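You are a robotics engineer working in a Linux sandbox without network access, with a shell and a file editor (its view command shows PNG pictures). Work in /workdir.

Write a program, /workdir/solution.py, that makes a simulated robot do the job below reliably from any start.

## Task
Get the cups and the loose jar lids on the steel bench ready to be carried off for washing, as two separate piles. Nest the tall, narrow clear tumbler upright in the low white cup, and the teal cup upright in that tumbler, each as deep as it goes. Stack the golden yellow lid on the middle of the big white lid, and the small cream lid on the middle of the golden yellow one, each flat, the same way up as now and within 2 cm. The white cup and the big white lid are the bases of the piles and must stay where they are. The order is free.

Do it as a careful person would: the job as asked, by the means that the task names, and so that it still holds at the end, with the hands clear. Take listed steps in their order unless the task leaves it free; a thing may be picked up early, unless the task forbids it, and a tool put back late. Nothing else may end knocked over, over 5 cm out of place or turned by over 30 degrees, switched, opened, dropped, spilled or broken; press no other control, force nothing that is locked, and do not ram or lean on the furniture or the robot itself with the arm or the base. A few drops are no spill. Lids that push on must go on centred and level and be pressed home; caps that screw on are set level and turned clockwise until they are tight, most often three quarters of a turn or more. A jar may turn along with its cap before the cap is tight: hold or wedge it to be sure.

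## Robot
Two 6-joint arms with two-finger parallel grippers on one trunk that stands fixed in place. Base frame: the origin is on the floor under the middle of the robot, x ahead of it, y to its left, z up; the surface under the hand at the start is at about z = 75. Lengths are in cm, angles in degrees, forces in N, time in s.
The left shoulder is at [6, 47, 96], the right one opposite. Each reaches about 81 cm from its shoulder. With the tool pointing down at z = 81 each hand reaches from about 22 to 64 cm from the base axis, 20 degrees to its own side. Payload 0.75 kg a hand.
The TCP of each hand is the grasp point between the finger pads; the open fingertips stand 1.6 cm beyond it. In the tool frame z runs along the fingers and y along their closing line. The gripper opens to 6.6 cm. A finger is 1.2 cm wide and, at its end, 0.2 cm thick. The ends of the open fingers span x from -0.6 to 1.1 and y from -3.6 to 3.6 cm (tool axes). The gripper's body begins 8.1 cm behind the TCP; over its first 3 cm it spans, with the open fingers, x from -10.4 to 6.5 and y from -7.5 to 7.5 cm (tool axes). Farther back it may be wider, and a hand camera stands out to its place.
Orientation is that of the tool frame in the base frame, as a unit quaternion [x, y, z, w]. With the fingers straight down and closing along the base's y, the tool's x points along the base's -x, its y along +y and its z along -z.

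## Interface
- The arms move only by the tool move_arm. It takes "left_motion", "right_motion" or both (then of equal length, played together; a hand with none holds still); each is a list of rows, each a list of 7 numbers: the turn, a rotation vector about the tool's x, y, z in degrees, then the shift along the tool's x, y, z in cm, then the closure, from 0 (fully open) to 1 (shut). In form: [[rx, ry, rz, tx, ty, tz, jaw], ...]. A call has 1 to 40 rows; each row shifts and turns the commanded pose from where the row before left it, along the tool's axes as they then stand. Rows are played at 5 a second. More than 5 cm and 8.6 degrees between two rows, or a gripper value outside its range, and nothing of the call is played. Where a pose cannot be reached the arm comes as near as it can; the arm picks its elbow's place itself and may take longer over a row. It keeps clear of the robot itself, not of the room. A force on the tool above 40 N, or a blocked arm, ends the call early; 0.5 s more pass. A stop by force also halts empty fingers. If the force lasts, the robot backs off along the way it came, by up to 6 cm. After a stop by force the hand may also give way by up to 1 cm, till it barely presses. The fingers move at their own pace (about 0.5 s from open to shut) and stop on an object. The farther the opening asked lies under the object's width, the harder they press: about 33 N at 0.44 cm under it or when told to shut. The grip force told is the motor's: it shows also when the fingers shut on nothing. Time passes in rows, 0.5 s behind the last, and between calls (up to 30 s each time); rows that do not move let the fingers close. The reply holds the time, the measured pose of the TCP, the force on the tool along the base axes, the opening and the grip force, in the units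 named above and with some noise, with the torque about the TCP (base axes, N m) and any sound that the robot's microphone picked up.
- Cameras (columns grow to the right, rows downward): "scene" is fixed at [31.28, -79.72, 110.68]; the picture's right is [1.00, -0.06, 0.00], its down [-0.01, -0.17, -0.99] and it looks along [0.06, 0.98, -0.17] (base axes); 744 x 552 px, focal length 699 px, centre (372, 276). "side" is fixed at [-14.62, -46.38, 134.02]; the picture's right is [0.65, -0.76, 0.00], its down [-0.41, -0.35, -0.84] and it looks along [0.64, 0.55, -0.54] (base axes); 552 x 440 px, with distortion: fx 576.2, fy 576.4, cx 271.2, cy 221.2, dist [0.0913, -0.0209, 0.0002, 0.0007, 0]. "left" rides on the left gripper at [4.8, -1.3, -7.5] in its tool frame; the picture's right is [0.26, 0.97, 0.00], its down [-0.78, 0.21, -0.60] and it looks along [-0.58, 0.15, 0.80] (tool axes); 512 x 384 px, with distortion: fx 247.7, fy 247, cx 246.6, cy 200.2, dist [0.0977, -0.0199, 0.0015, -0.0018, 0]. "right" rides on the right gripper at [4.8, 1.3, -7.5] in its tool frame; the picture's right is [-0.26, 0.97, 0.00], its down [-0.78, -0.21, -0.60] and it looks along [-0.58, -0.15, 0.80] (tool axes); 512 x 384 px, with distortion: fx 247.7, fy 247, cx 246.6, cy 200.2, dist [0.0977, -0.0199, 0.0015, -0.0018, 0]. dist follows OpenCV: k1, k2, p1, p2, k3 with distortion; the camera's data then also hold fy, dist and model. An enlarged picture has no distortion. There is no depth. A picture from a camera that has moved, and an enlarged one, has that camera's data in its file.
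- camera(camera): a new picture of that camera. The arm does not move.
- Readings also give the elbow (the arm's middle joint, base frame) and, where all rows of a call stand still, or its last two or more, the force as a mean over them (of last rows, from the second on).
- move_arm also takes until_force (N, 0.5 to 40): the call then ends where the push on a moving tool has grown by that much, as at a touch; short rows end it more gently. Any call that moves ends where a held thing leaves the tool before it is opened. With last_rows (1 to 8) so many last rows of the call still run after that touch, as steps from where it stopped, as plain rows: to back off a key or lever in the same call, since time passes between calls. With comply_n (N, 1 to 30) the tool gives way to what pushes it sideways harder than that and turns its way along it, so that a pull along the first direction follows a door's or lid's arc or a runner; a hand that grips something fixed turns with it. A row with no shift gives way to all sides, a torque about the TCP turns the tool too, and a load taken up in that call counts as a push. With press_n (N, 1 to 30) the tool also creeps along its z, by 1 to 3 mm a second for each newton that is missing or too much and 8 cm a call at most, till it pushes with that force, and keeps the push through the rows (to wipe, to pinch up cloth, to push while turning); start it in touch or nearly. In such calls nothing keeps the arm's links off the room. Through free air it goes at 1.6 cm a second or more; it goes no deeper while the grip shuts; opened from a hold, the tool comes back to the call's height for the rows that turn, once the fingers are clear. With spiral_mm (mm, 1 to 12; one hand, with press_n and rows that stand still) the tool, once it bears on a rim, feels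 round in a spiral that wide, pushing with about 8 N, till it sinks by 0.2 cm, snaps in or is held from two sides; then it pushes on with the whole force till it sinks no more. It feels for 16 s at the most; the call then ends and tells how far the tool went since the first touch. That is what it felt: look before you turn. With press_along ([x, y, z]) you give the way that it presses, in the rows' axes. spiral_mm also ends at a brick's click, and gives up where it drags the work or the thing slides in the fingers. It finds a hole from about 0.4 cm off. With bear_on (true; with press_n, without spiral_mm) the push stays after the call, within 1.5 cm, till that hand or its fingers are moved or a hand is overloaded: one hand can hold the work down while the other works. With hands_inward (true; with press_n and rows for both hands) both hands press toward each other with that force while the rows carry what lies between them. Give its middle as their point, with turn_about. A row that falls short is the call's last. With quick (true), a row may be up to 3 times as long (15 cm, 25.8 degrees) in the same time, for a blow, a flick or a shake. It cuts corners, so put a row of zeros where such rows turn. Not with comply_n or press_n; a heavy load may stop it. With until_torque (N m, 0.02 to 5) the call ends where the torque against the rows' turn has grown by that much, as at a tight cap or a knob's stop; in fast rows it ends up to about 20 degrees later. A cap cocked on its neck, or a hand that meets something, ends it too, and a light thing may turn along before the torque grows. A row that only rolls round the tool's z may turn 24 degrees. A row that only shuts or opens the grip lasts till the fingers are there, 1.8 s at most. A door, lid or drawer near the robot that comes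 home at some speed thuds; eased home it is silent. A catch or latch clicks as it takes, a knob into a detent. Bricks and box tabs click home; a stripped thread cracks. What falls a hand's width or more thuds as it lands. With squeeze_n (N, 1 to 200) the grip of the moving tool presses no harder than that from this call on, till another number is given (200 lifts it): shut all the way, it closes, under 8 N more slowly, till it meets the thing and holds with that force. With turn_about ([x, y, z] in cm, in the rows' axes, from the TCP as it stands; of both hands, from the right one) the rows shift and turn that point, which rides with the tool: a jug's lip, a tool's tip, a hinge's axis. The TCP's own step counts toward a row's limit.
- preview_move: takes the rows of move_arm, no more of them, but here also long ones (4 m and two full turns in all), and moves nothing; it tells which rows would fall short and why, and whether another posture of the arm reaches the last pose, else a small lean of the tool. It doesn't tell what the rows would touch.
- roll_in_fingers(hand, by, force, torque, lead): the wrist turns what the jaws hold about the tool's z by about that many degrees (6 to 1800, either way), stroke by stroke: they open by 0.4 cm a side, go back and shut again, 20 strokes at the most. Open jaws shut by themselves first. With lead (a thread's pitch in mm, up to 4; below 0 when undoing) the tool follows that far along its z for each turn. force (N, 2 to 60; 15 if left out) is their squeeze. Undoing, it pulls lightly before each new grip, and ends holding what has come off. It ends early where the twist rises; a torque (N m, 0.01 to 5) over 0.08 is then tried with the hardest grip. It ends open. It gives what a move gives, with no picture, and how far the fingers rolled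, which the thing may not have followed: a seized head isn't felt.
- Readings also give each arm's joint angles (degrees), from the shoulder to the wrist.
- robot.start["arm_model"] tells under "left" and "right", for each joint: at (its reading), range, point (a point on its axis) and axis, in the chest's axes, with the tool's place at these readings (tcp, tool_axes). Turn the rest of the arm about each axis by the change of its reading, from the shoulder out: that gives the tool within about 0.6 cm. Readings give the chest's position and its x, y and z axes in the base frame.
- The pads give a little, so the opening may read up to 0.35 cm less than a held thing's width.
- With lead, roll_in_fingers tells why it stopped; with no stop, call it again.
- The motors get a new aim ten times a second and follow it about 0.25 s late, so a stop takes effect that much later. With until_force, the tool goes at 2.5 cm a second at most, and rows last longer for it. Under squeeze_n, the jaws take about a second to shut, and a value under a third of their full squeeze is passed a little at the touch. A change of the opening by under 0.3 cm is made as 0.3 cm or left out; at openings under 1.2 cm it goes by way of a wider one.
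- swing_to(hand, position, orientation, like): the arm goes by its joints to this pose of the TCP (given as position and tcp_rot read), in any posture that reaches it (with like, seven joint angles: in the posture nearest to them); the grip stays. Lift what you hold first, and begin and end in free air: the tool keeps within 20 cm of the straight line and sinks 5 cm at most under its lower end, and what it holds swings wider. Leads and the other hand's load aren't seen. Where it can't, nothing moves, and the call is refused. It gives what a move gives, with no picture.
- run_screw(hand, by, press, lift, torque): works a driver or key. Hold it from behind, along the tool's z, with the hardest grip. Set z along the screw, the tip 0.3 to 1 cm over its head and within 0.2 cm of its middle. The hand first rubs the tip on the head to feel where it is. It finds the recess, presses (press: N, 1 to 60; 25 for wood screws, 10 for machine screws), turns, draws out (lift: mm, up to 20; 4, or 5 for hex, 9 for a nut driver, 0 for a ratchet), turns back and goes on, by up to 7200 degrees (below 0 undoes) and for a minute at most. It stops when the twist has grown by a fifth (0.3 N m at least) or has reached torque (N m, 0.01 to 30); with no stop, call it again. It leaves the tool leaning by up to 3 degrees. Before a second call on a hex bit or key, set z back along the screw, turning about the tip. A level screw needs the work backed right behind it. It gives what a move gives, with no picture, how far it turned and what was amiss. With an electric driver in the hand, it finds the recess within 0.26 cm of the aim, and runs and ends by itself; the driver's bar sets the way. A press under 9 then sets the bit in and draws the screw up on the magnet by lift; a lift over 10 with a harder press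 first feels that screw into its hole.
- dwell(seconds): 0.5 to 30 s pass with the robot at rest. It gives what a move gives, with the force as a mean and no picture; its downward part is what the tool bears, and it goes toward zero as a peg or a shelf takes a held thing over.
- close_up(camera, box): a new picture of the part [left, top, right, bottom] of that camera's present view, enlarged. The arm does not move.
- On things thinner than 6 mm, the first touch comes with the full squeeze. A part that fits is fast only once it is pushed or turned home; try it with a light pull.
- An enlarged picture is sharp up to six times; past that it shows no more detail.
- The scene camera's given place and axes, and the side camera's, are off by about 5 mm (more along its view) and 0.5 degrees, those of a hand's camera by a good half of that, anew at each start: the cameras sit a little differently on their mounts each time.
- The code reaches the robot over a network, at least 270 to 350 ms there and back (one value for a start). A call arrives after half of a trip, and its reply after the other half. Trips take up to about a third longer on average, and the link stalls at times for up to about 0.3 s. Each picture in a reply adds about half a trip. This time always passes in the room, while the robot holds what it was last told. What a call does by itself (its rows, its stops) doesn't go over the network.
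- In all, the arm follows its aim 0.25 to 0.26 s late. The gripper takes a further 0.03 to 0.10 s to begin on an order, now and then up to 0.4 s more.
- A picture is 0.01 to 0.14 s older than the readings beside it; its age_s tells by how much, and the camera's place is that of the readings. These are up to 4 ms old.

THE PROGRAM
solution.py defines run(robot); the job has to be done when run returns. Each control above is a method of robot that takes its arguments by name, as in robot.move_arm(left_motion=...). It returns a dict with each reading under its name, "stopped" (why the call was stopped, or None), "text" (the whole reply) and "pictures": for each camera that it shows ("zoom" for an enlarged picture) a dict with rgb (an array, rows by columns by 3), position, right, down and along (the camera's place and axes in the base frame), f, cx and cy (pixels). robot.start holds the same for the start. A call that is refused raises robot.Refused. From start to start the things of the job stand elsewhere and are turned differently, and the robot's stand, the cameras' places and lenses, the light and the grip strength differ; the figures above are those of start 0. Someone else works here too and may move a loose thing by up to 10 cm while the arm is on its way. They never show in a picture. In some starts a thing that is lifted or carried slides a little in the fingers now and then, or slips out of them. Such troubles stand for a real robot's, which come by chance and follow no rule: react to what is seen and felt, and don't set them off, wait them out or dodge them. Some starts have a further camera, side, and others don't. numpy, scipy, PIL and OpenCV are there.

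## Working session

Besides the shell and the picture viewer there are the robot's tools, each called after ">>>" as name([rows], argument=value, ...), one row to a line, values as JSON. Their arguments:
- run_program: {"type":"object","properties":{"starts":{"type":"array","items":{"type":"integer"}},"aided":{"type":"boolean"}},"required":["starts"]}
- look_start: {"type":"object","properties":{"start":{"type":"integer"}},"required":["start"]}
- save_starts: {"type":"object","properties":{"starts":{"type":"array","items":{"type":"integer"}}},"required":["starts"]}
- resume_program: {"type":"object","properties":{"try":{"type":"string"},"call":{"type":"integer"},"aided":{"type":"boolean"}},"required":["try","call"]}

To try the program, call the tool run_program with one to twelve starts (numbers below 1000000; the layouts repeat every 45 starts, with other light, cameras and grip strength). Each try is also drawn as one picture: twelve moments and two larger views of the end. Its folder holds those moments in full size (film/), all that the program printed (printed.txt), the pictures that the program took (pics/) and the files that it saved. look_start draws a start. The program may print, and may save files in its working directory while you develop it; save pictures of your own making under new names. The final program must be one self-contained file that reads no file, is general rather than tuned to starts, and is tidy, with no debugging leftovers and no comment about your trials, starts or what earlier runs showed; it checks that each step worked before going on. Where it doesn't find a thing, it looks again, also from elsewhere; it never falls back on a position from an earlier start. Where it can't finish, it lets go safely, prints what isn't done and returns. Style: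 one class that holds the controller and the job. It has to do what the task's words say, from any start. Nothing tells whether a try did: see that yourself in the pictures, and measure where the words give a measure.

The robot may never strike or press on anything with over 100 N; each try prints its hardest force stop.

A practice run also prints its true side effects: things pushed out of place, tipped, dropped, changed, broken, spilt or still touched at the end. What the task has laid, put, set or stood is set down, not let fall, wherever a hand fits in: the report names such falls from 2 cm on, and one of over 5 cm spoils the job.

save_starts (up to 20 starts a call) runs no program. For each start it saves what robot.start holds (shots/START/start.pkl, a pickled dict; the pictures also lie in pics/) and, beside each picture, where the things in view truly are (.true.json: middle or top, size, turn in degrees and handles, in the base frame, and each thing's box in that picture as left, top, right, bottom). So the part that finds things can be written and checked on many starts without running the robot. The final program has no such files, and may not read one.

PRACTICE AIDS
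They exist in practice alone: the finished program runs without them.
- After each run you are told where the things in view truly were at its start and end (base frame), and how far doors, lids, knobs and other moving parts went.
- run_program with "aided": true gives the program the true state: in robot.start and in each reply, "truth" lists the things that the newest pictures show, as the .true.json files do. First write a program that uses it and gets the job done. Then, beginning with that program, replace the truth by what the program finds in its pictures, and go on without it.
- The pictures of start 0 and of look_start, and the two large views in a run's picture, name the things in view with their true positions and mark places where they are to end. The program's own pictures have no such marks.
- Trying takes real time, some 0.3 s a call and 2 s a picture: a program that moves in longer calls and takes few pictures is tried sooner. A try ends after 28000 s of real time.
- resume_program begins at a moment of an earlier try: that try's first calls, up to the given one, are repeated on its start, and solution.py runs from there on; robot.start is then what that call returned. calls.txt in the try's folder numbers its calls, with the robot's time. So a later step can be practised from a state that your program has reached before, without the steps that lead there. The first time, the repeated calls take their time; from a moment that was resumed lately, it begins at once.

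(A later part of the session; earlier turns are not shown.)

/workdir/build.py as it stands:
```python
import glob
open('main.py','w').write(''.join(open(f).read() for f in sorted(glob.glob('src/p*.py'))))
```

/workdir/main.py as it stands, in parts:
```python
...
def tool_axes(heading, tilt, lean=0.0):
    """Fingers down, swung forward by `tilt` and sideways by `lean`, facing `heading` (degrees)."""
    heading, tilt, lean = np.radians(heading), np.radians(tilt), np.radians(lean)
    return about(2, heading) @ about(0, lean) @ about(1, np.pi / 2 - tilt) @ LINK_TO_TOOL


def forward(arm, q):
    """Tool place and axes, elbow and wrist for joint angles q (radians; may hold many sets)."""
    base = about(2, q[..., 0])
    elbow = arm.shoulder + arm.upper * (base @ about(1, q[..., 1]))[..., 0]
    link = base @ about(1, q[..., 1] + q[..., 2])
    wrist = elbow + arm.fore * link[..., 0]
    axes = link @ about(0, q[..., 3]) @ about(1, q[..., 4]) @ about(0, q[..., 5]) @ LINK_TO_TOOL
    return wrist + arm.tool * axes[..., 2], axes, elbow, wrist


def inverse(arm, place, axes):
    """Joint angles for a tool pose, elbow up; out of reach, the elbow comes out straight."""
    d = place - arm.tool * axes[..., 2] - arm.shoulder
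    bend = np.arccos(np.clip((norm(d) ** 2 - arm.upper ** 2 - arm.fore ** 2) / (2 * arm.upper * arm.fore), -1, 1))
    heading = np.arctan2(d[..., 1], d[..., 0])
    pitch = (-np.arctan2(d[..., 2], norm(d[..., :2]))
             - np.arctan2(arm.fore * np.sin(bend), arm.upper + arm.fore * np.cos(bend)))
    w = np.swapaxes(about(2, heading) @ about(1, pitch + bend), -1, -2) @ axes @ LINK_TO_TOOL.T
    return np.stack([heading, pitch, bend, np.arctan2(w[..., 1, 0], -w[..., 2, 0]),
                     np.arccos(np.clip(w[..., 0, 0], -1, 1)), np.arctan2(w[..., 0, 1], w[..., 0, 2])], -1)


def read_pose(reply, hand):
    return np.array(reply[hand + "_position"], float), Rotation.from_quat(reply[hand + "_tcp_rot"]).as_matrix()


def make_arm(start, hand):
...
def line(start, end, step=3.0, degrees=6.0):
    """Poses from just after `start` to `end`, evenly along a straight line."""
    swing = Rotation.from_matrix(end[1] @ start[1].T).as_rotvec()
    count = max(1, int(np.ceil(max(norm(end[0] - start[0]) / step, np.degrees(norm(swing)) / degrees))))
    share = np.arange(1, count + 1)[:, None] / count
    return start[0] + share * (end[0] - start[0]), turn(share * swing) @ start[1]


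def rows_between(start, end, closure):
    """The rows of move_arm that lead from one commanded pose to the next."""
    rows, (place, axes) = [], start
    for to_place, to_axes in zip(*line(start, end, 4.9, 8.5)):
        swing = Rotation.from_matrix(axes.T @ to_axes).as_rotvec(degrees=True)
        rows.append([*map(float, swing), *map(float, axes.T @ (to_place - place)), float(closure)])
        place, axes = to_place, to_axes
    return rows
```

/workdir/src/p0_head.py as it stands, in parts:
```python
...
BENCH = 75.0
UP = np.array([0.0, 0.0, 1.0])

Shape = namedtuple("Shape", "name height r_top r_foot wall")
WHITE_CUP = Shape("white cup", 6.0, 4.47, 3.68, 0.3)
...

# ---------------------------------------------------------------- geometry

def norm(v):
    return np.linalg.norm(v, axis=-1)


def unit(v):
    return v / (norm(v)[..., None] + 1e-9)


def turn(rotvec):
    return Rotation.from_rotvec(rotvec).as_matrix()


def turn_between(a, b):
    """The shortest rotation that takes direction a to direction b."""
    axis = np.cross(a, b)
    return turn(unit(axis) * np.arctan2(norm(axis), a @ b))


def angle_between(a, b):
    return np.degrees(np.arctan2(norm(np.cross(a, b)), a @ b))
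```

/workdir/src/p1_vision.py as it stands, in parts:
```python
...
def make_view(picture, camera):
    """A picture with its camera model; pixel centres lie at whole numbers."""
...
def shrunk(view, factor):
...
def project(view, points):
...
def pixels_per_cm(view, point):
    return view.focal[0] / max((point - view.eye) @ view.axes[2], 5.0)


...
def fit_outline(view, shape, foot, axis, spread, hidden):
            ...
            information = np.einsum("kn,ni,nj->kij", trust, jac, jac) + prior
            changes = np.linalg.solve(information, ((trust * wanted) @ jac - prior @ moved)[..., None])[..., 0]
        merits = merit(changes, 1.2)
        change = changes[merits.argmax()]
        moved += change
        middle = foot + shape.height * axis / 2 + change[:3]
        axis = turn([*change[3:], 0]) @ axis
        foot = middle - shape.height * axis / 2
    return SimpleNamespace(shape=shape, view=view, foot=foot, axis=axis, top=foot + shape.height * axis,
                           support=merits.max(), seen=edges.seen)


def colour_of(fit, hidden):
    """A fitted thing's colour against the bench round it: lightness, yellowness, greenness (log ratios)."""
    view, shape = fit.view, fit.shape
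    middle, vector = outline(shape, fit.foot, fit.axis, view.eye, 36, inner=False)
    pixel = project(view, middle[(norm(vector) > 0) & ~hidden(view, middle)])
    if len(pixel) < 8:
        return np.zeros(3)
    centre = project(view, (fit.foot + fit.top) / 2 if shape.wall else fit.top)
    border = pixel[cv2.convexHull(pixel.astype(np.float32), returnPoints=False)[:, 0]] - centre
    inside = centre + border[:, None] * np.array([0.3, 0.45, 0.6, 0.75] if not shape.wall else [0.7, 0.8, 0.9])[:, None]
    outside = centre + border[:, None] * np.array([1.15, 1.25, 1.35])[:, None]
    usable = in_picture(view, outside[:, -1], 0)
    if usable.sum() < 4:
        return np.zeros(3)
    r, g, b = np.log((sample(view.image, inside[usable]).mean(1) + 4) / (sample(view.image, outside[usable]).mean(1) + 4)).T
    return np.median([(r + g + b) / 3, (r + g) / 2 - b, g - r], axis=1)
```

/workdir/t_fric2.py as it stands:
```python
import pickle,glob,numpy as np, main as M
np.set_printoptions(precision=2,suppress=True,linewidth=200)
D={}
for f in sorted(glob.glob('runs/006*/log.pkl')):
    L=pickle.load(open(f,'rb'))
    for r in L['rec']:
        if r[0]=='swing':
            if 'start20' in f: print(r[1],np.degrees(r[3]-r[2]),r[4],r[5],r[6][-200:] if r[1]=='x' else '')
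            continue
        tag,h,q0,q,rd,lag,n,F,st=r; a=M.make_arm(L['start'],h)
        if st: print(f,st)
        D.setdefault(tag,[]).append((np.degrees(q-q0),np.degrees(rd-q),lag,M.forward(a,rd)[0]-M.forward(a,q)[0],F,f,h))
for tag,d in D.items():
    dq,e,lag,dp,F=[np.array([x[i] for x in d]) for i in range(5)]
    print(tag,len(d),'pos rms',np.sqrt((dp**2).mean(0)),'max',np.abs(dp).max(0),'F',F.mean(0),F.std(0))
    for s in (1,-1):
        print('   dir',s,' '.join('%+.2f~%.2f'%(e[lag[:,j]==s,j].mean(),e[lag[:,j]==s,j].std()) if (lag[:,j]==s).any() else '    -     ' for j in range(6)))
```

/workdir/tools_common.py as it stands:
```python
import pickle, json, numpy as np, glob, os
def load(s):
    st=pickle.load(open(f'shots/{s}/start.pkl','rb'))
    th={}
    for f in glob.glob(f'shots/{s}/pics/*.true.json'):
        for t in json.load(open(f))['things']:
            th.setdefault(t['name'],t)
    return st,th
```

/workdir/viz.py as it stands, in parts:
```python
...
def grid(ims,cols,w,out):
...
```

View /workdir/view/s4.png

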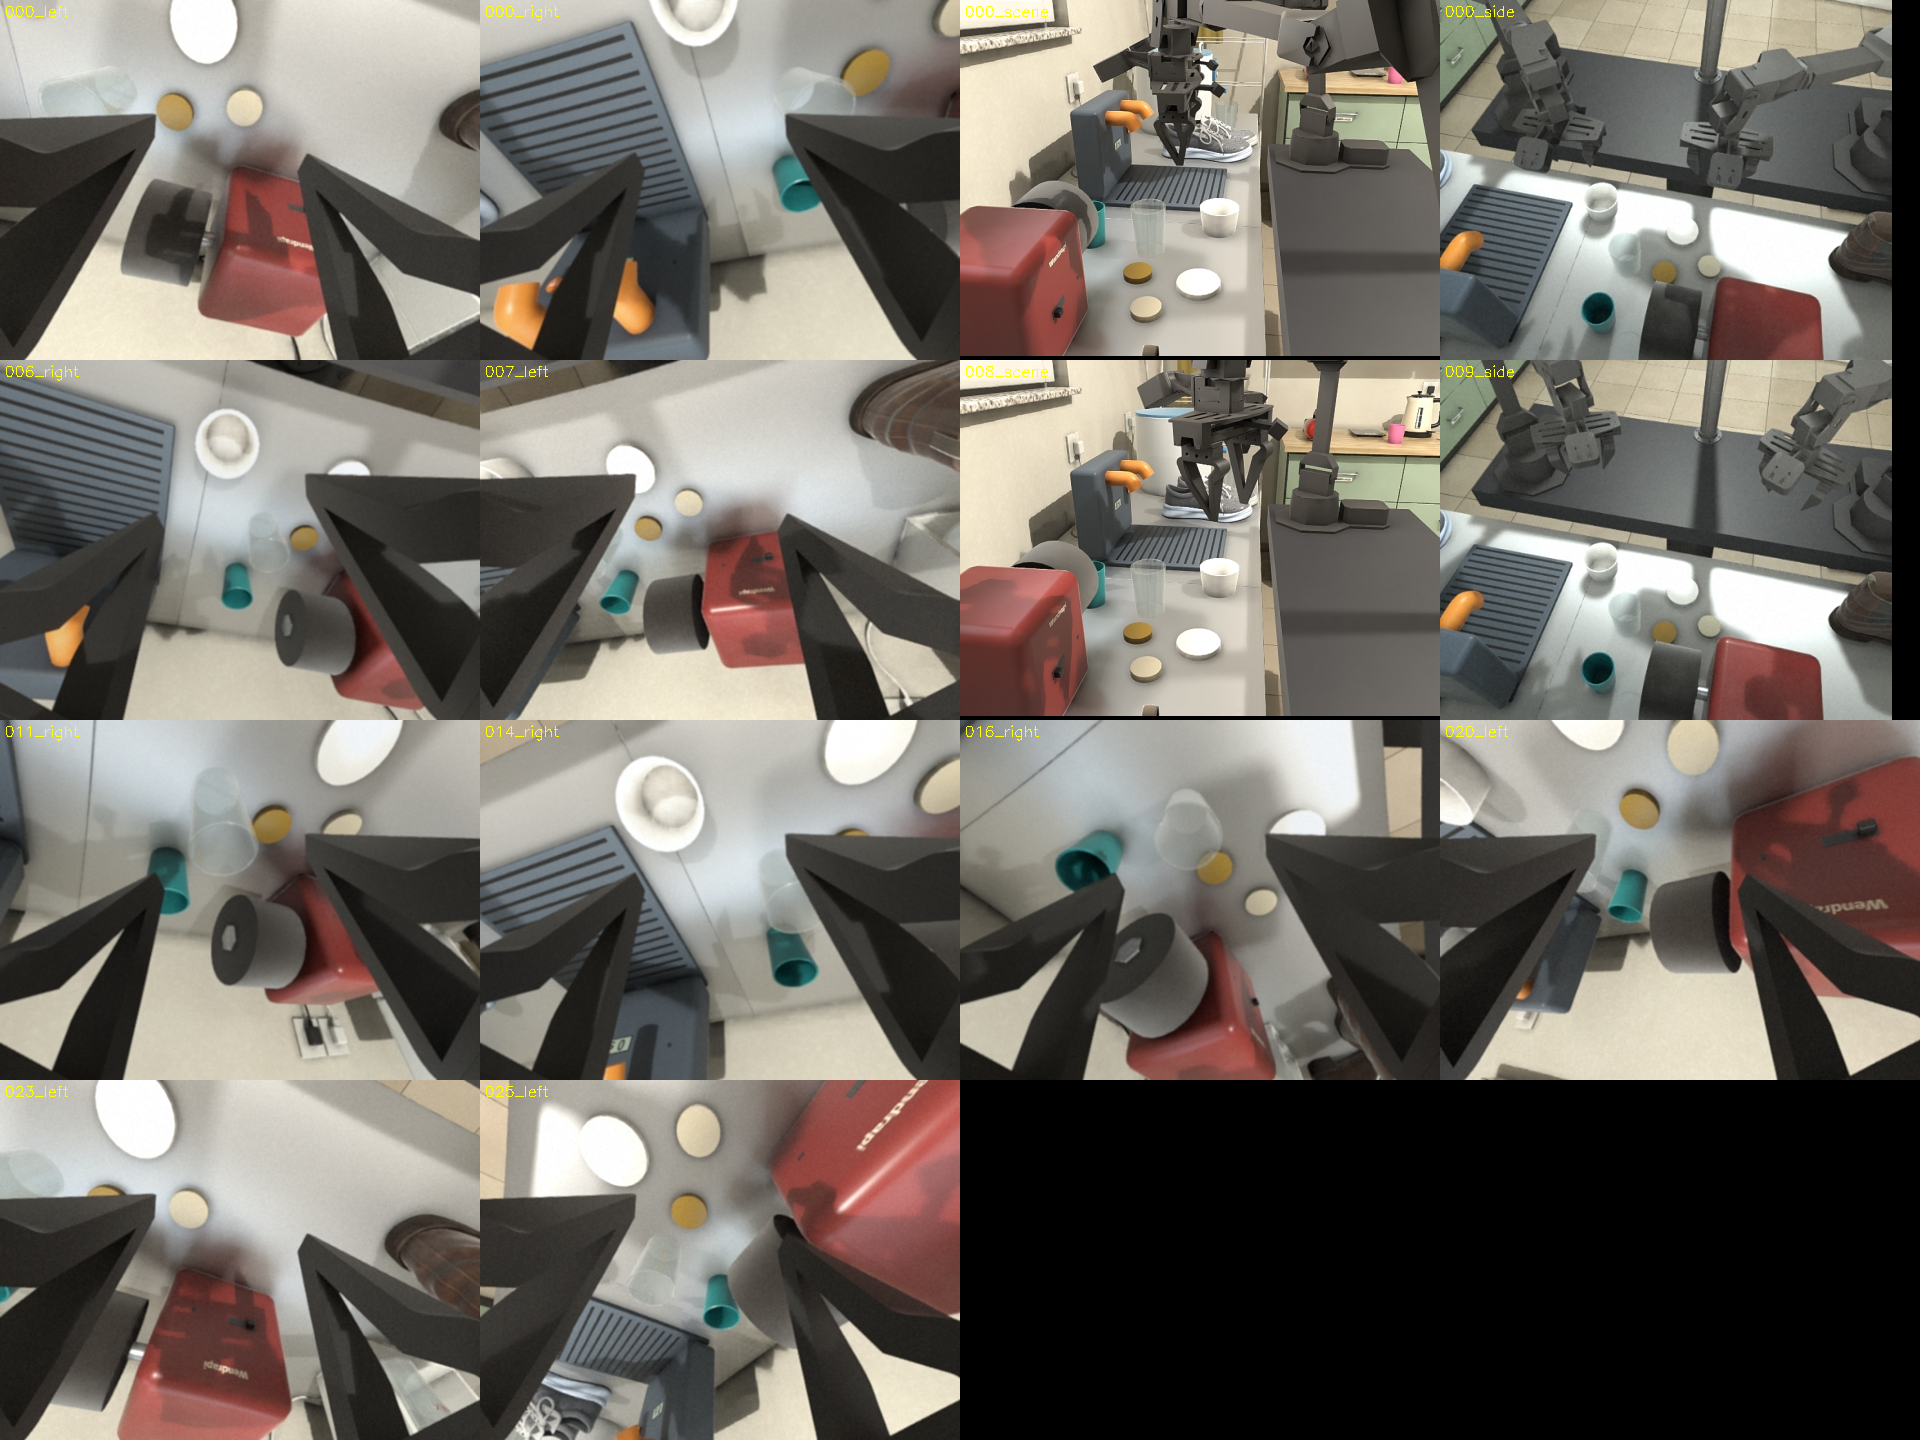

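```bash
cd /workdir && python3 t_fric2.py && python3 - <<'E'
import pickle,numpy as np
L=pickle.load(open('runs/004_start0/log.pkl','rb'))
for e in L['log'][:40]:
    p=e['pic']; print(e['cam'],e['tag'],p['rgb'].shape,{k:v for k,v in p.items() if k!='rgb'}) if e is L['log'][0] else 0
import glob,json
for f in sorted(glob.glob('runs/00[345]*/pics/*zoom*.json'))[:3]: print(f,json.load(open(f)))
print(sorted(glob.glob('runs/003*/pics/*.png')))
print(L['log'][3]['last']['text'])
E
cat runs/003_start0/calls.txt | head -40
```

```text
right [-0.28  1.82  0.02 -0.02  0.05 -0.19] 4.8 [51.9, -1.1, 0.0, 85.8, 0.0, 97.2, 21.9] 
left [-0.1   1.78 -0.21  0.08  0.22 -0.19] 8.6 [52.2, -1.1, 0.0, 85.6, -0.1, 97.3, 22.3] 
up 10 pos rms [0.06 0.08 0.21] max [0.13 0.15 0.34] F [-2.84  0.73 -4.18] [6.46 9.31 7.65]
   dir 1     -      +0.41~0.32     -          -      +0.26~0.32     -     
   dir -1     -          -      -0.27~0.63     -          -          -     
big 48 pos rms [0.12 0.11 1.1 ] max [0.34 0.38 1.72] F [ 1.37 -0.19 -0.49] [5.01 5.48 3.66]
   dir 1 +0.01~0.18 +1.31~0.20 +0.37~0.35 +0.01~0.16 +0.09~0.26 +0.01~0.22
   dir -1 -0.02~0.18 +0.68~0.20 +0.28~0.35 +0.01~0.12 +0.14~0.16 -0.02~0.28
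small 72 pos rms [0.12 0.13 1.15] max [0.3  0.28 1.72] F [ 0.57  1.27 -0.76] [5.59 5.86 4.02]
   dir 1 +0.06~0.10 +1.26~0.14 +0.54~0.22 -0.00~0.12 +0.13~0.22 +0.07~0.17
   dir -1 -0.05~0.09 +1.01~0.36 +0.28~0.21 +0.00~0.09 -0.08~0.18 -0.06~0.20
again 72 pos rms [0.1  0.1  1.02] max [0.24 0.26 1.72] F [3.43 0.71 1.56] [5.1  6.31 3.54]
   dir 1 +0.03~0.10     -      +0.19~0.15 +0.01~0.16 -0.00~0.21 +0.02~0.18
   dir -1 -0.05~0.09 +1.02~0.31 +0.27~0.27 -0.03~0.14 -0.03~0.19 -0.06~0.18
right  (384, 512, 3) {'position': array([ 25.07, -16.35, 119.48]), 'right': array([-0.2522,  0.9677, -0.0044]), 'down': array([0.7737, 0.2044, 0.5996]), 'along': array([ 0.5812,  0.1478, -0.8003]), 'f': 247.7, 'cx': 246.6, 'cy': 200.2, 'fy': 247.0, 'dist': array([ 0.0977, -0.0199,  0.0015, -0.0018,  0.    ]), 'model': 'radial', 'age_s': 0.026}
runs/003_start0/pics/002_zoom.json {'position': [31.28, -79.72, 110.68], 'right': [0.9983, -0.0584, 0.0], 'down': [-0.01, -0.1708, -0.9853], 'along': [0.0576, 0.9836, -0.1711], 'f': 2967.3, 'cx': 295.6, 'cy': -611.4, 'age_s': 0.04}
runs/003_start0/pics/003_zoom.json {'position': [31.28, -79.72, 110.68], 'right': [0.9983, -0.0584, 0.0], 'down': [-0.01, -0.1708, -0.9853], 'along': [0.0576, 0.9836, -0.1711], 'f': 2269.1, 'cx': -238.4, 'cy': -337.7, 'age_s': 0.039}
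runs/003_start0/pics/004_zoom.json {'position': [31.28, -79.72, 110.68], 'right': [0.9983, -0.0584, 0.0], 'down': [-0.01, -0.1708, -0.9853], 'along': [0.0576, 0.9836, -0.1711], 'f': 2888.4, 'cx': 297.6, 'cy': -381.2, 'age_s': 0.035}
['runs/003_start0/pics/000_left.png', 'runs/003_start0/pics/000_right.png', 'runs/003_start0/pics/000_scene.png', 'runs/003_start0/pics/000_side.png', 'runs/003_start0/pics/001_scene.png', 'runs/003_start0/pics/002_zoom.png', 'runs/003_start0/pics/003_zoom.png', 'runs/003_start0/pics/004_zoom.png', 'runs/003_start0/pics/005_zoom.png', 'runs/003_start0/pics/006_zoom.png', 'runs/003_start0/pics/007_zoom.png', 'runs/003_start0/pics/008_zoom.png']
t: 18.1
left_position: [25.11, 35.07, 109.83]
left_tcp_rot: [0.172, 0.985, -0.003, 0.0]
left_contact_force: [4.6, -3.5, 1.5]
left_mean force: [4.43, -3.1, 1.47]
left_wrist_torque: [-0.06, -0.09, 0.06]
left_width: 6.6
left_finger_force: 0.0
left_joint angles: [31.6, -24.9, 0.0, 107.0, 0.4, 97.8, 11.8]
left_elbow: [-0.11, 50.8, 125.7]
right_position: [33.99, -15.0, 100.21]
right_tcp_rot: [-0.002, 1.0, -0.001, 0.003]
right_contact_force: [-8.9, -10.5, -4.5]
right_mean force: [-8.71, -10.49, -4.37]
right_wrist_torque: [0.34, -0.18, 0.04]
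right_width: 6.6
right_finger_force: 0.0
right_joint angles: [48.9, 13.3, 0.0, 83.7, -0.2, 82.9, 48.7]
right_elbow: [14.31, -37.39, 123.78]
chest position: [0.02, 0.01, 96.01]
chest axes: [[1.0, 0.0, 0.0], [0.0, 1.0, 0.0], [0.0, 0.0, 1.0]]
1 0.2 s camera
2 0.8 s close_up
3 1.2 s close_up
4 1.8 s close_up
5 2.2 s close_up
6 2.8 s close_up
7 3.3 s close_up
8 3.8 s close_up
9 5.8 s move_arm
10 6.2 s preview_move
11 7.6 s dwell
```

```bash
cd /workdir && python3 - <<'E'
from tools_common import *
import main as M
np.set_printoptions(precision=1,suppress=True,linewidth=200)
for s in range(0,30):
    st,th=load(s); o=[]
    for h in M.HANDS:
        a=M.make_arm(st,h); p,R=M.read_pose(st,h); m=st['arm_model'][h]
        o+=[p,np.round(np.degrees(np.arctan2(-R[1,0],-R[0,0])))]
    if s<3: print(np.array(m['at'])[[0,1,3,4,5,6]]-np.degrees(a.read))
    print(s,*o,st['chest position'][2],th['shoe polisher']['centre'][:2],th['shoe dryer']['centre'][:2],th['day cream lid']['foot_top_z'][0])
E
```

```text
[122.5  78.8  11.1   0.    0.  122.4]
0 [ 32.8 -26.1 110.1] 0.0 [ 28.4   6.3 110. ] 0.0 96.01 [58.0, 19.0] [48.5, -42.0] 75.0
[104.6  78.8  11.2   0.1   0.1 104.3]
1 [ 32.7 -13.7 104.1] 0.0 [ 33.5  11.4 104. ] -0.0 96.0 [63.0, 24.0] [53.5, -37.0] 75.0
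[108.   78.8  11.2  -0.    0.1 108. ]Traceback (most recent call last):
  File "<stdin>", line 10, in <module>
KeyError: 'shoe dryer'
```

```bash
cd /workdir && python3 - <<'E'
from tools_common import *
import main as M
np.set_printoptions(precision=0,suppress=True,linewidth=200)
for s in range(0,30):
    st,th=load(s); o=[]
    for h in M.HANDS:
        a=M.make_arm(st,h); p,R=M.read_pose(st,h); m=st['arm_model'][h]
        o+=[p,int(np.degrees(np.arctan2(-R[1,0],-R[0,0])))]
    print(s,*o,th['shoe polisher']['centre'][:2],th.get('shoe dryer',{}).get('centre'))
E
```

```text
0 [ 33. -26. 110.] 0 [ 28.   6. 110.] 0 [58.0, 19.0] [48.5, -42.0, 87.5]
1 [ 33. -14. 104.] 0 [ 34.  11. 104.] 0 [63.0, 24.0] [53.5, -37.0, 87.5]
2 [ 33. -26. 112.] 0 [ 35.   8. 104.] 0 [63.0, 14.0] None
3 [ 40. -28. 104.] 0 [ 35.   8. 104.] 0 [58.0, 19.0] [48.5, -42.0, 87.5]
4 [ 37. -20. 104.] 0 [ 34.   8. 104.] 0 [58.0, 19.0] [48.5, -42.0, 87.5]
5 [ 30. -18. 113.] 0 [ 34.  10. 104.] 0 [58.0, 19.0] None
6 [ 34. -24. 104.] 0 [ 29.   3. 104.] 0 [58.0, 19.0] [48.5, -42.0, 87.5]
7 [ 30. -19. 109.] 0 [ 33.  13. 104.] 0 [63.0, 24.0] None
8 [ 31. -17. 107.] 0 [ 34.  11. 104.] 0 [63.0, 19.0] None
9 [ 34. -25. 111.] 0 [ 28.   7. 107.] 0 [63.0, 14.0] None
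10 [ 34. -25. 106.] 0 [ 29.   5. 104.] 0 [63.0, 19.0] [53.5, -42.0, 87.5]
11 [ 34. -25. 109.] 0 [ 29.   3. 104.] 0 [63.0, 14.0] NoneTraceback (most recent call last):
  File "<stdin>", line 9, in <module>
KeyError: 'shoe polisher'
```

```bash
cd /workdir && mkdir -p old && cp -r src old/src_v0 && python3 - <<'E'
import re
h=open('src/p0_head.py').read()
a=h.index('Shape = namedtuple'); b=h.index('# ---------------------------------------------------------------- geometry')
h=h[:a]+'''# Sizes in cm. The colour is given as ranges of lightness, yellowness and greenness against the bench.
Shape = namedtuple("Shape", "name height r_top r_foot wall colour")
WHITE_CUP = Shape("white cup", 6.0, 4.47, 3.68, 0.3, ((-0.3, 2), (-0.3, 0.25), (-0.2, 0.15)))
TUMBLER = Shape("clear tumbler", 10.5, 3.57, 2.94, 0.3, ((-0.4, 1), (-0.4, 0.3), (-0.3, 0.25)))
TEAL_CUP = Shape("teal cup", 8.5, 3.28, 2.69, 0.3, ((-3, 0.5), (-2, 0.3), (0.2, 3)))
WHITE_LID = Shape("white lid", 1.25, 4.07, 4.08, 0.0, ((0.0, 2), (-0.25, 0.15), (-0.15, 0.15)))
GOLD_LID = Shape("golden lid", 1.25, 2.77, 2.78, 0.0, ((-1.2, 1), (0.33, 3), (-0.6, 0.15)))
CREAM_LID = Shape("cream lid", 1.25, 2.67, 2.68, 0.0, ((-0.15, 2), (-0.05, 0.33), (-0.2, 0.1)))
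THINGS = (TEAL_CUP, GOLD_LID, WHITE_CUP, WHITE_LID, CREAM_LID, TUMBLER)
BASE_OF = {GOLD_LID: WHITE_LID, CREAM_LID: GOLD_LID, TUMBLER: WHITE_CUP, TEAL_CUP: TUMBLER}
SEAT = {GOLD_LID: 1.27, CREAM_LID: 1.27, TUMBLER: 0.6, TEAL_CUP: 3.0}   # of its foot over the base's foot


'''+h[b:]
h=h.replace('''def turn(rotvec):
    return Rotation.from_rotvec(rotvec).as_matrix()
''','''def turn(rotvec):
    return Rotation.from_rotvec(rotvec).as_matrix()


def about(axis, angle):
    """Rotations about a coordinate axis."""
    i, j = (axis + 1) % 3, (axis + 2) % 3
    matrix = np.zeros(np.shape(angle) + (3, 3))
    matrix[..., axis, axis] = 1
    matrix[..., i, i] = matrix[..., j, j] = np.cos(angle)
    matrix[..., j, i] = np.sin(angle)
    matrix[..., i, j] = -matrix[..., j, i]
    return matrix


def apply(matrix, vector):
    return (matrix @ vector[..., None])[..., 0]


def transposed(matrix):
    return np.swapaxes(matrix, -1, -2)
''').replace('''    return np.degrees(np.arctan2(norm(np.cross(a, b)), a @ b))
''','''    return np.degrees(np.arctan2(norm(np.cross(a, b)), a @ b))


def bearing(v):
    return np.degrees(np.arctan2(v[..., 1], v[..., 0]))


def combinations(*choices):
    return [grid.ravel() for grid in np.meshgrid(*choices, indexing="ij")]
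''')
open('src/p0_head.py','w').write(h)

v=open('src/p1_vision.py').read()
v=v.replace('''    return SimpleNamespace(shape=shape, view=view, foot=foot, axis=axis, top=foot + shape.height * axis,
                           support=merits.max(), seen=edges.seen)
''','''
    # What the picture alone says: how far beyond the result it would put the thing, and how surely.
    scatter = np.linalg.inv(information[merits.argmax()] - 0.99 * prior)
    beyond = scatter @ prior @ moved
    sight = middle - view.eye
    scatter[:3, :3] += (0.03 + 0.001 * norm(sight)) ** 2 * np.eye(3) + np.outer(0.01 * sight, 0.01 * sight)
    scatter[3:, 3:] += np.radians(0.7) ** 2 * np.eye(2)
    return SimpleNamespace(shape=shape, view=view, foot=foot, middle=middle, axis=axis, beyond=beyond,
                           eye=view.eye, axes=view.axes, weights=np.linalg.cholesky(np.linalg.inv(scatter)).T,
                           support=merits.max(), seen=edges.seen)
''').replace("(fit.foot + fit.top) / 2 if shape.wall else fit.top","fit.middle")
v+='''

def dark_parts(image):
    """Where the picture shows the black of the grippers."""
    smooth = cv2.blur(image, (3, 3))
    dark = (smooth.max(2) < 60) & (smooth[..., 1] < 1.3 * smooth[..., 0] + 4)
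    return cv2.dilate(dark.astype(np.uint8), np.ones((5, 5), np.uint8))


def find_block(views, hues, half, height):
    """The middle of a box of known size and height that best covers a strong colour in the views."""
    corners = np.array(combinations(*[(-h, h) for h in half])).T
    views = [shrunk(view, 160 / view.image.shape[1]) for view in views]
    masks = []
    for view in views:
        hue, strength, value = cv2.split(cv2.cvtColor(view.image, cv2.COLOR_RGB2HSV))
        coloured = ((hue - hues[0]) % 360 < hues[1] - hues[0]) & (strength > 0.42) & (value > 35)
        masks.append(np.where(coloured, 1.0, np.where(value > 70, -0.25, 0.0)).astype(np.float32))

    def cover(middle):
        total = 0.0
        for view, mask in zip(views, masks):
            if ((middle + corners - view.eye) @ view.axes[2]).min() > 2:
                inside = np.zeros(mask.shape, np.uint8)
                hull = cv2.convexHull(np.round(16 * project(view, middle + corners)).astype(np.int32))
                cv2.fillConvexPoly(inside, hull, 1, shift=4)
                total += mask[inside > 0].sum() / pixels_per_cm(view, middle) ** 2
        return total

    best = np.array([60.0, 0.0, height])
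    for step, across, along in ((3.0, 8, 20), (0.5, 6, 6)):
        middles = best + step * np.array(combinations(range(-across, across + 1), range(-along, along + 1), 0)).T
        scores = [cover(middle) for middle in middles]
        best = middles[np.argmax(scores)]
    return best if max(scores) > 30 else None
'''
open('src/p1_vision.py','w').write(v)
E
cat > src/p2_arm.py <<'E'


# -------------------------------------------------------------------- arms

HANDS = ("right", "left")
OPENING = 6.6
TIP = 1.6                                                  # the fingertips beyond the TCP
LINK_TO_TOOL = np.array([[0.0, 0, 1], [0, 1, 0], [-1, 0, 0]])
FRICTION = np.radians([0.15, 0.97, 0.38, 0.2, 0.2, 0.19])  # how far each joint trails its command
SAG = np.radians([0.0, 1.05, 0.38, 0.0, 0.03, 0.0])        # and how far it hangs below it


def tool_axes(heading, tilt, lean=0.0):
    """Fingers down, swung forward by `tilt` and sideways by `lean`, facing `heading` (degrees)."""
    heading, tilt, lean = np.radians(heading), np.radians(tilt), np.radians(lean)
    return about(2, heading) @ about(0, lean) @ about(1, np.pi / 2 - tilt) @ LINK_TO_TOOL


def forward(arm, q):
    """Tool place and axes, elbow and wrist for joint angles q (radians; may hold many sets)."""
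    base = about(2, q[..., 0])
    elbow = arm.shoulder + arm.upper * (base @ about(1, q[..., 1]))[..., 0]
    link = base @ about(1, q[..., 1] + q[..., 2])
    wrist = elbow + arm.fore * link[..., 0]
    axes = link @ about(0, q[..., 3]) @ about(1, q[..., 4]) @ about(0, q[..., 5]) @ LINK_TO_TOOL
    return wrist + arm.tool * axes[..., 2], axes, elbow, wrist


def inverse(arm, place, axes):
    """Joint angles for a tool pose, elbow up; out of reach, the elbow comes out straight."""
    d = place - arm.tool * axes[..., 2] - arm.shoulder
    bend = np.arccos(np.clip((norm(d) ** 2 - arm.upper ** 2 - arm.fore ** 2) / (2 * arm.upper * arm.fore), -1, 1))
    heading = np.arctan2(d[..., 1], d[..., 0])
    pitch = (-np.arctan2(d[..., 2], norm(d[..., :2]))
             - np.arctan2(arm.fore * np.sin(bend), arm.upper + arm.fore * np.cos(bend)))
    w = transposed(about(2, heading) @ about(1, pitch + bend)) @ axes @ LINK_TO_TOOL.T
    return np.stack([heading, pitch, bend, np.arctan2(w[..., 1, 0], -w[..., 2, 0]),
                     np.arccos(np.clip(w[..., 0, 0], -1, 1)), np.arctan2(w[..., 0, 1], w[..., 0, 2])], -1)


def read_pose(reply, hand):
    return np.array(reply[hand + "_position"], float), Rotation.from_quat(reply[hand + "_tcp_rot"]).as_matrix()


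def make_arm(start, hand):
    model = start["arm_model"][hand]
    point = np.array(model["point"], float)
    arm = SimpleNamespace(
        hand=hand, side=1 if hand == "left" else -1, shoulder=point[1] + start["chest position"],
        upper=norm(point[3] - point[1]), fore=norm(point[5] - point[3]), tool=norm(model["tcp"] - point[5]),
        command=read_pose(start, hand), sag=SAG.copy(), friction=FRICTION.copy(),
        closure=0.0, width=OPENING)
    arm.read = inverse(arm, *arm.command)

    # The joints' ranges, less the stretched elbow and the stretched wrist, where control is poor.
    joints = [0, 1, 3, 4, 5, 6]
    zero = (np.radians(model["at"])[joints] - arm.read) * [0, 1, 1, 0, 1, 0]
    arm.low, arm.high = np.radians(model["range"])[joints].T - zero
    arm.low[[2, 4]] = np.radians([16, 8])
    return arm


def make_camera(start, name, arm):
    """A camera's given place and axes (a hand's: in its tool frame) and the errors to be learned.

    The errors are six joint offsets, then the camera's shift and turn on its mount.
    """
    view = make_view(start["pictures"][name], name)
    place, axes = read_pose(start, name) if arm else (np.zeros(3), np.eye(3))
    doubt = np.repeat([np.radians(3), np.radians(3), 0.3, np.radians(0.35)] if arm else
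                      [1e-6, 1e-6, 0.6, np.radians(0.5)], 3)
    view.eye, view.axes = axes.T @ (view.eye - place), view.axes @ axes
    return SimpleNamespace(arm=arm, given=view, error=np.zeros(12), doubt=doubt)


def camera_pose(camera, error, reads):
    eye, axes = camera.given.eye + error[..., 6:9], camera.given.axes @ turn(error[..., 9:])
    if not camera.arm:
        return eye, axes
    place, tool = forward(camera.arm, reads[camera.arm.hand] + error[..., :6])[:2]
    return place + apply(tool, eye), axes @ transposed(tool)


def line(start, end, step, degrees):
    """Poses from just after `start` to `end`, evenly along a straight line."""
    swing = Rotation.from_matrix(end[1] @ start[1].T).as_rotvec()
    count = max(1, int(np.ceil(max(norm(end[0] - start[0]) / step, np.degrees(norm(swing)) / degrees))))
    share = np.arange(1, count + 1)[:, None] / count
    return start[0] + share * (end[0] - start[0]), turn(share * swing) @ start[1]


def rows_between(start, end, closure):
    """The rows of move_arm that lead from one commanded pose to the next."""
    rows, (place, axes) = [], start
    for to_place, to_axes in zip(*line(start, end, 4.9, 8.5)):
        swing = Rotation.from_matrix(axes.T @ to_axes).as_rotvec(degrees=True)
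        rows.append([*map(float, swing), *map(float, axes.T @ (to_place - place)), float(closure)])
        place, axes = to_place, to_axes
    return rows
E
cat > src/p3_plan.py <<'E'


# ---------------------------------------------------------------- planning

Solid = namedtuple("Solid", "middle half axis")   # a box, or with an axis a cylinder along it
ROOM = 3.0            # clearance beyond which a path is no better (cm)
FINGER_BALLS = 20
PINCH_DEPTH = {TUMBLER: 2.0, TEAL_CUP: 1.5}
PINCH_LEAN = 0.0
LID_CLEAR = 0.35      # of the fingertips over a lid's underside
HOVER = 1.5           # of a carried thing over its base


def appliances(polisher, nozzles):
    """The polisher, the dryer, the wall behind them and the clutter beyond them."""
    parts = [(polisher, (0, 0, 0), (9.8, 10, 10), None), (polisher, (0, -14.7, 2), (7.5, 4.8, 7.5), 1),
             (polisher, (31, 0, 0), (20, 200, 200), None), (polisher, (-10, 47, 0), (30, 30, 9), None),
             (polisher, (13, 54, 0), (20, 30, 31), None), (nozzles, (0, 0, 0), (6, 8.5, 3.8), None),
             (nozzles, (9, 0, -7), (3.7, 14, 12.5), None), (nozzles, (-9.5, 0, -19.5), (15, 14, 1.3), None),
             (nozzles, (0, -50, -19.5), (35, 30, 15), None)]
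    return [Solid(anchor + shift, np.array(half, float), axis) for anchor, shift, half, axis in parts]


def solid_of(shape, foot):
    return Solid(foot + shape.height / 2 * UP, np.array([shape.r_top, shape.r_top, shape.height / 2]), 2)


def distance_to(solids, points):
    nearest = np.full(points.shape[:-1], np.inf)
    for middle, half, axis in solids:
        out = np.abs(points - middle)
        if axis is None:
            out -= half
        else:
            out = np.stack([norm(np.delete(out, axis, -1)) - half[axis - 1], out[..., axis] - half[axis]], -1)
        nearest = np.minimum(nearest, norm(np.maximum(out, 0)) + np.minimum(out.max(-1), 0))
    return nearest


def arm_balls(arm, q, width):
    """Middles and radii of balls that cover the fingers, the rest of the hand and the forearm."""
    balls = [(x, side * (width / 2 + 0.1 * (TIP - z) + radius), z, radius)
             for z, half, radius in ((1.3, 0.4, 0.3), (0, 0.7, 0.5), (-1.6, 1, 0.85), (-3.2, 1.2, 1.2), (-5, 1.4, 1.5))
             for side in (-1, 1) for x in (-half, half)]
    balls += [(x, y, -8.6, 1.9) for x in (-1.2, 1.2) for y in (-6, -3, 0, 3, 6)]
    balls += [(5, -1.3 * arm.side, -8.2, 1.8), (0, 0, -12, 3.6), (0, 0, -16, 3.6), (-5, 0, -11.5, 2.5),
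              (-9.2, -1.6, -10.5, 3), (-9.2, 1.6, -10.5, 3)]
    balls = np.array(balls)
    place, axes, elbow, wrist = forward(arm, q)
    hand = place[..., None, :] + balls[:, :3] @ transposed(axes)
    forearm = wrist[..., None, :] + np.linspace(0, 1, 6)[:, None] * (elbow - wrist)[..., None, :]
    return np.concatenate([hand, forearm], -2), np.r_[balls[:, 3], np.full(6, 3.8)]


def rim_points(shape, foot, axis):
    """Points round a thing's foot, waist and top."""
    across = unit(np.cross(axis, [0.36, 0.93, 0.0]))
    share, angle = (v[:, None] for v in combinations((0, 0.5, 1), np.arange(8) * np.pi / 4))
    spokes = np.cos(angle) * across + np.sin(angle) * np.cross(axis, across)
    return foot + share * shape.height * axis + (shape.r_foot + share * (shape.r_top - shape.r_foot)) * spokes


def clearance(space, q, width):
    """The room (cm) that the arm has at q; nearness to a joint's limit counts as lack of room."""
    arm = space.arm
    middles, radii = arm_balls(arm, q, width)
    room = (distance_to(space.solids, middles) - radii).min(-1)
    room = np.minimum(room, (middles[..., 2] - radii - BENCH)[..., FINGER_BALLS:].min(-1))
    others, other_radii = space.other_arm
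    apart = norm(middles[..., FINGER_BALLS::3, None, :] - others[::3]) - radii[FINGER_BALLS::3, None] - other_radii[::3]
    slack = np.minimum(q - space.offset - arm.low, arm.high - q + space.offset).min(-1)
    return np.minimum(np.minimum(room, apart.min((-1, -2)) - 4), np.degrees(slack) / 5)


def grasp_poses(space, shape, foot, axis):
    """Ways to take a thing, a cup by its wall and a lid across its middle, best first, with their worth."""
    arm = space.arm
    swerve, tilt, side = combinations(np.arange(-90, 91, 15.0), np.arange(0, 51, 5.0), (-1, 1) if shape.wall else 0)
    heading = bearing(foot - arm.shoulder) + swerve
    level = tool_axes(heading, 0 * tilt, 0 * tilt)
    axes = tool_axes(heading, tilt, side * PINCH_LEAN)
    slope = np.radians(tilt)[:, None]
    if shape.wall:
        depth = PINCH_DEPTH[shape]
        tip = ((shape.height - depth) * UP + side[:, None] * (shape.r_top - 0.3) * level[..., 1]
               - 0.6 * depth * np.tan(slope) * level[..., 0])
    else:
        tip = (LID_CLEAR + 0.6 * np.sin(slope)) * UP - 0.3 * np.tan(slope) * level[..., 0]
    own = turn_between(UP, axis)
    place, axes = foot + (tip - TIP * axes[..., 2]) @ own.T, own @ axes
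    column = np.stack([place, place + 3 * UP, look_place(place, axes)])
    room = clearance(space, inverse(arm, column, np.broadcast_to(axes, (3, *axes.shape))), OPENING).min(0)
    cost = 0.03 * tilt + 0.004 * np.abs(swerve)
    return [SimpleNamespace(place=place[i], axes=axes[i], room=min(room[i], ROOM), cost=cost[i])
            for i in np.argsort(cost - np.minimum(room, ROOM))]


def look_place(place, axes):
    """Where the hand waits before a grasp, with the thing in its camera's sight."""
    return place + 4 * UP - 5 * axes[..., 2]


def carry_path(space, shape, start, grip, goal, over, width):
    """The best way to bring a held thing upright to the foot place `goal`.

    `grip` is its foot and axis in the tool frame and `over` the solid it is to hover over.
    Returns the poses up to the hover, the pose that sets it down, the room and the cost.
    """
    arm, (place, axes) = space.arm, start
    axes = turn_between(axes @ grip[1], UP) @ axes
    foot = place + start[1] @ grip[0]
    hover = np.r_[goal[:2], over.middle[2] + over.half[2] + HOVER]

    def poses(feet, yaw):
        turned = about(2, np.radians(yaw + 0 * feet[..., 0])) @ axes
        return feet - turned @ grip[0], turned

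    yaws = np.arange(-120, 121, 15.0)
    ends = np.array([goal, hover, goal + 4 * UP])[:, None] + 0 * yaws[:, None]
    end_room = np.minimum(clearance(space, inverse(arm, *poses(ends, yaws)), OPENING).min(0), ROOM)
    choice, share, aside, extra = combinations(np.argsort(0.004 * np.abs(yaws) - end_room)[:4],
                                               (0, 0.3, 0.6), (0, -7, 7), (0, 3, 7, 12))
    height = np.maximum(hover[2], foot[2]) + extra
    via = foot + share[:, None] * (hover - foot) + aside[:, None] * unit(np.cross(UP, hover - foot))
    via[:, 2] = height
    feet = np.stack([foot + 0 * via, via, hover + (height - hover[2])[:, None] * UP, hover + 0 * via], 1)
    yaw = yaws[choice, None] * np.stack([0 * share, share, 1 + 0 * share, 1 + 0 * share], 1)
    blend = np.array([np.interp(np.r_[0.25:1:4j, 1.15:2:7j], range(4), row) for row in np.eye(4)]).T
    places, turned = poses(blend @ feet, yaw @ blend.T)
    room = clearance(space, inverse(arm, places, turned), width).min(1)
    load = (blend @ feet)[..., None, :] + rim_points(shape, np.zeros(3), UP)
    load_room = distance_to(space.solids + [over], load).min((1, 2))
    room = np.minimum(np.minimum(room, end_room[choice]), load_room * ROOM / HOVER)
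    cost = 0.004 * np.abs(yaws[choice]) + 0.08 * extra + 0.03 * np.abs(aside) + 0.2 * np.abs(share - 0.3)
    best = np.argmax(room - cost)
    return SimpleNamespace(poses=list(zip(*poses(feet[best, 1:], yaw[best, 1:]))), end=poses(goal, yaw[best, -1]),
                           room=room[best], cost=cost[best])


def free_route(space, start, goal):
    """Joint angles that lead an empty hand from start to goal, over whatever lies between, and the room."""
    arm, best = space.arm, None

    def raised(q, rise):
        place, axes = forward(arm, q)[:2]
        return inverse(arm, place + rise * (UP + 0.4 * unit((arm.shoulder - place) * [1, 1, 0])), axes)

    for first, last in zip(*combinations((0, 5, 11, 18), (0, 5, 11, 18))):
        stops, path = [start, raised(start, first), raised(goal, last), goal], []
        for a, b in zip(stops, stops[1:]):
            count = int(np.degrees(np.abs(b - a).max()) / 3.5 + 0.99)
            path += list(np.linspace(a, b, count + 1)[1:])
        path = np.array(path or [goal])
        room = np.minimum(clearance(space, path, OPENING), 2 * ROOM)
        worth = room.min() + 0.2 * room.mean() - 0.02 * (first + last)
        if best is None or worth > best[0]:
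            best = worth, path, room.min()
    return best[1:]
E
python3 build.py && python3 -c "import main"
```

```text
(no output)
```

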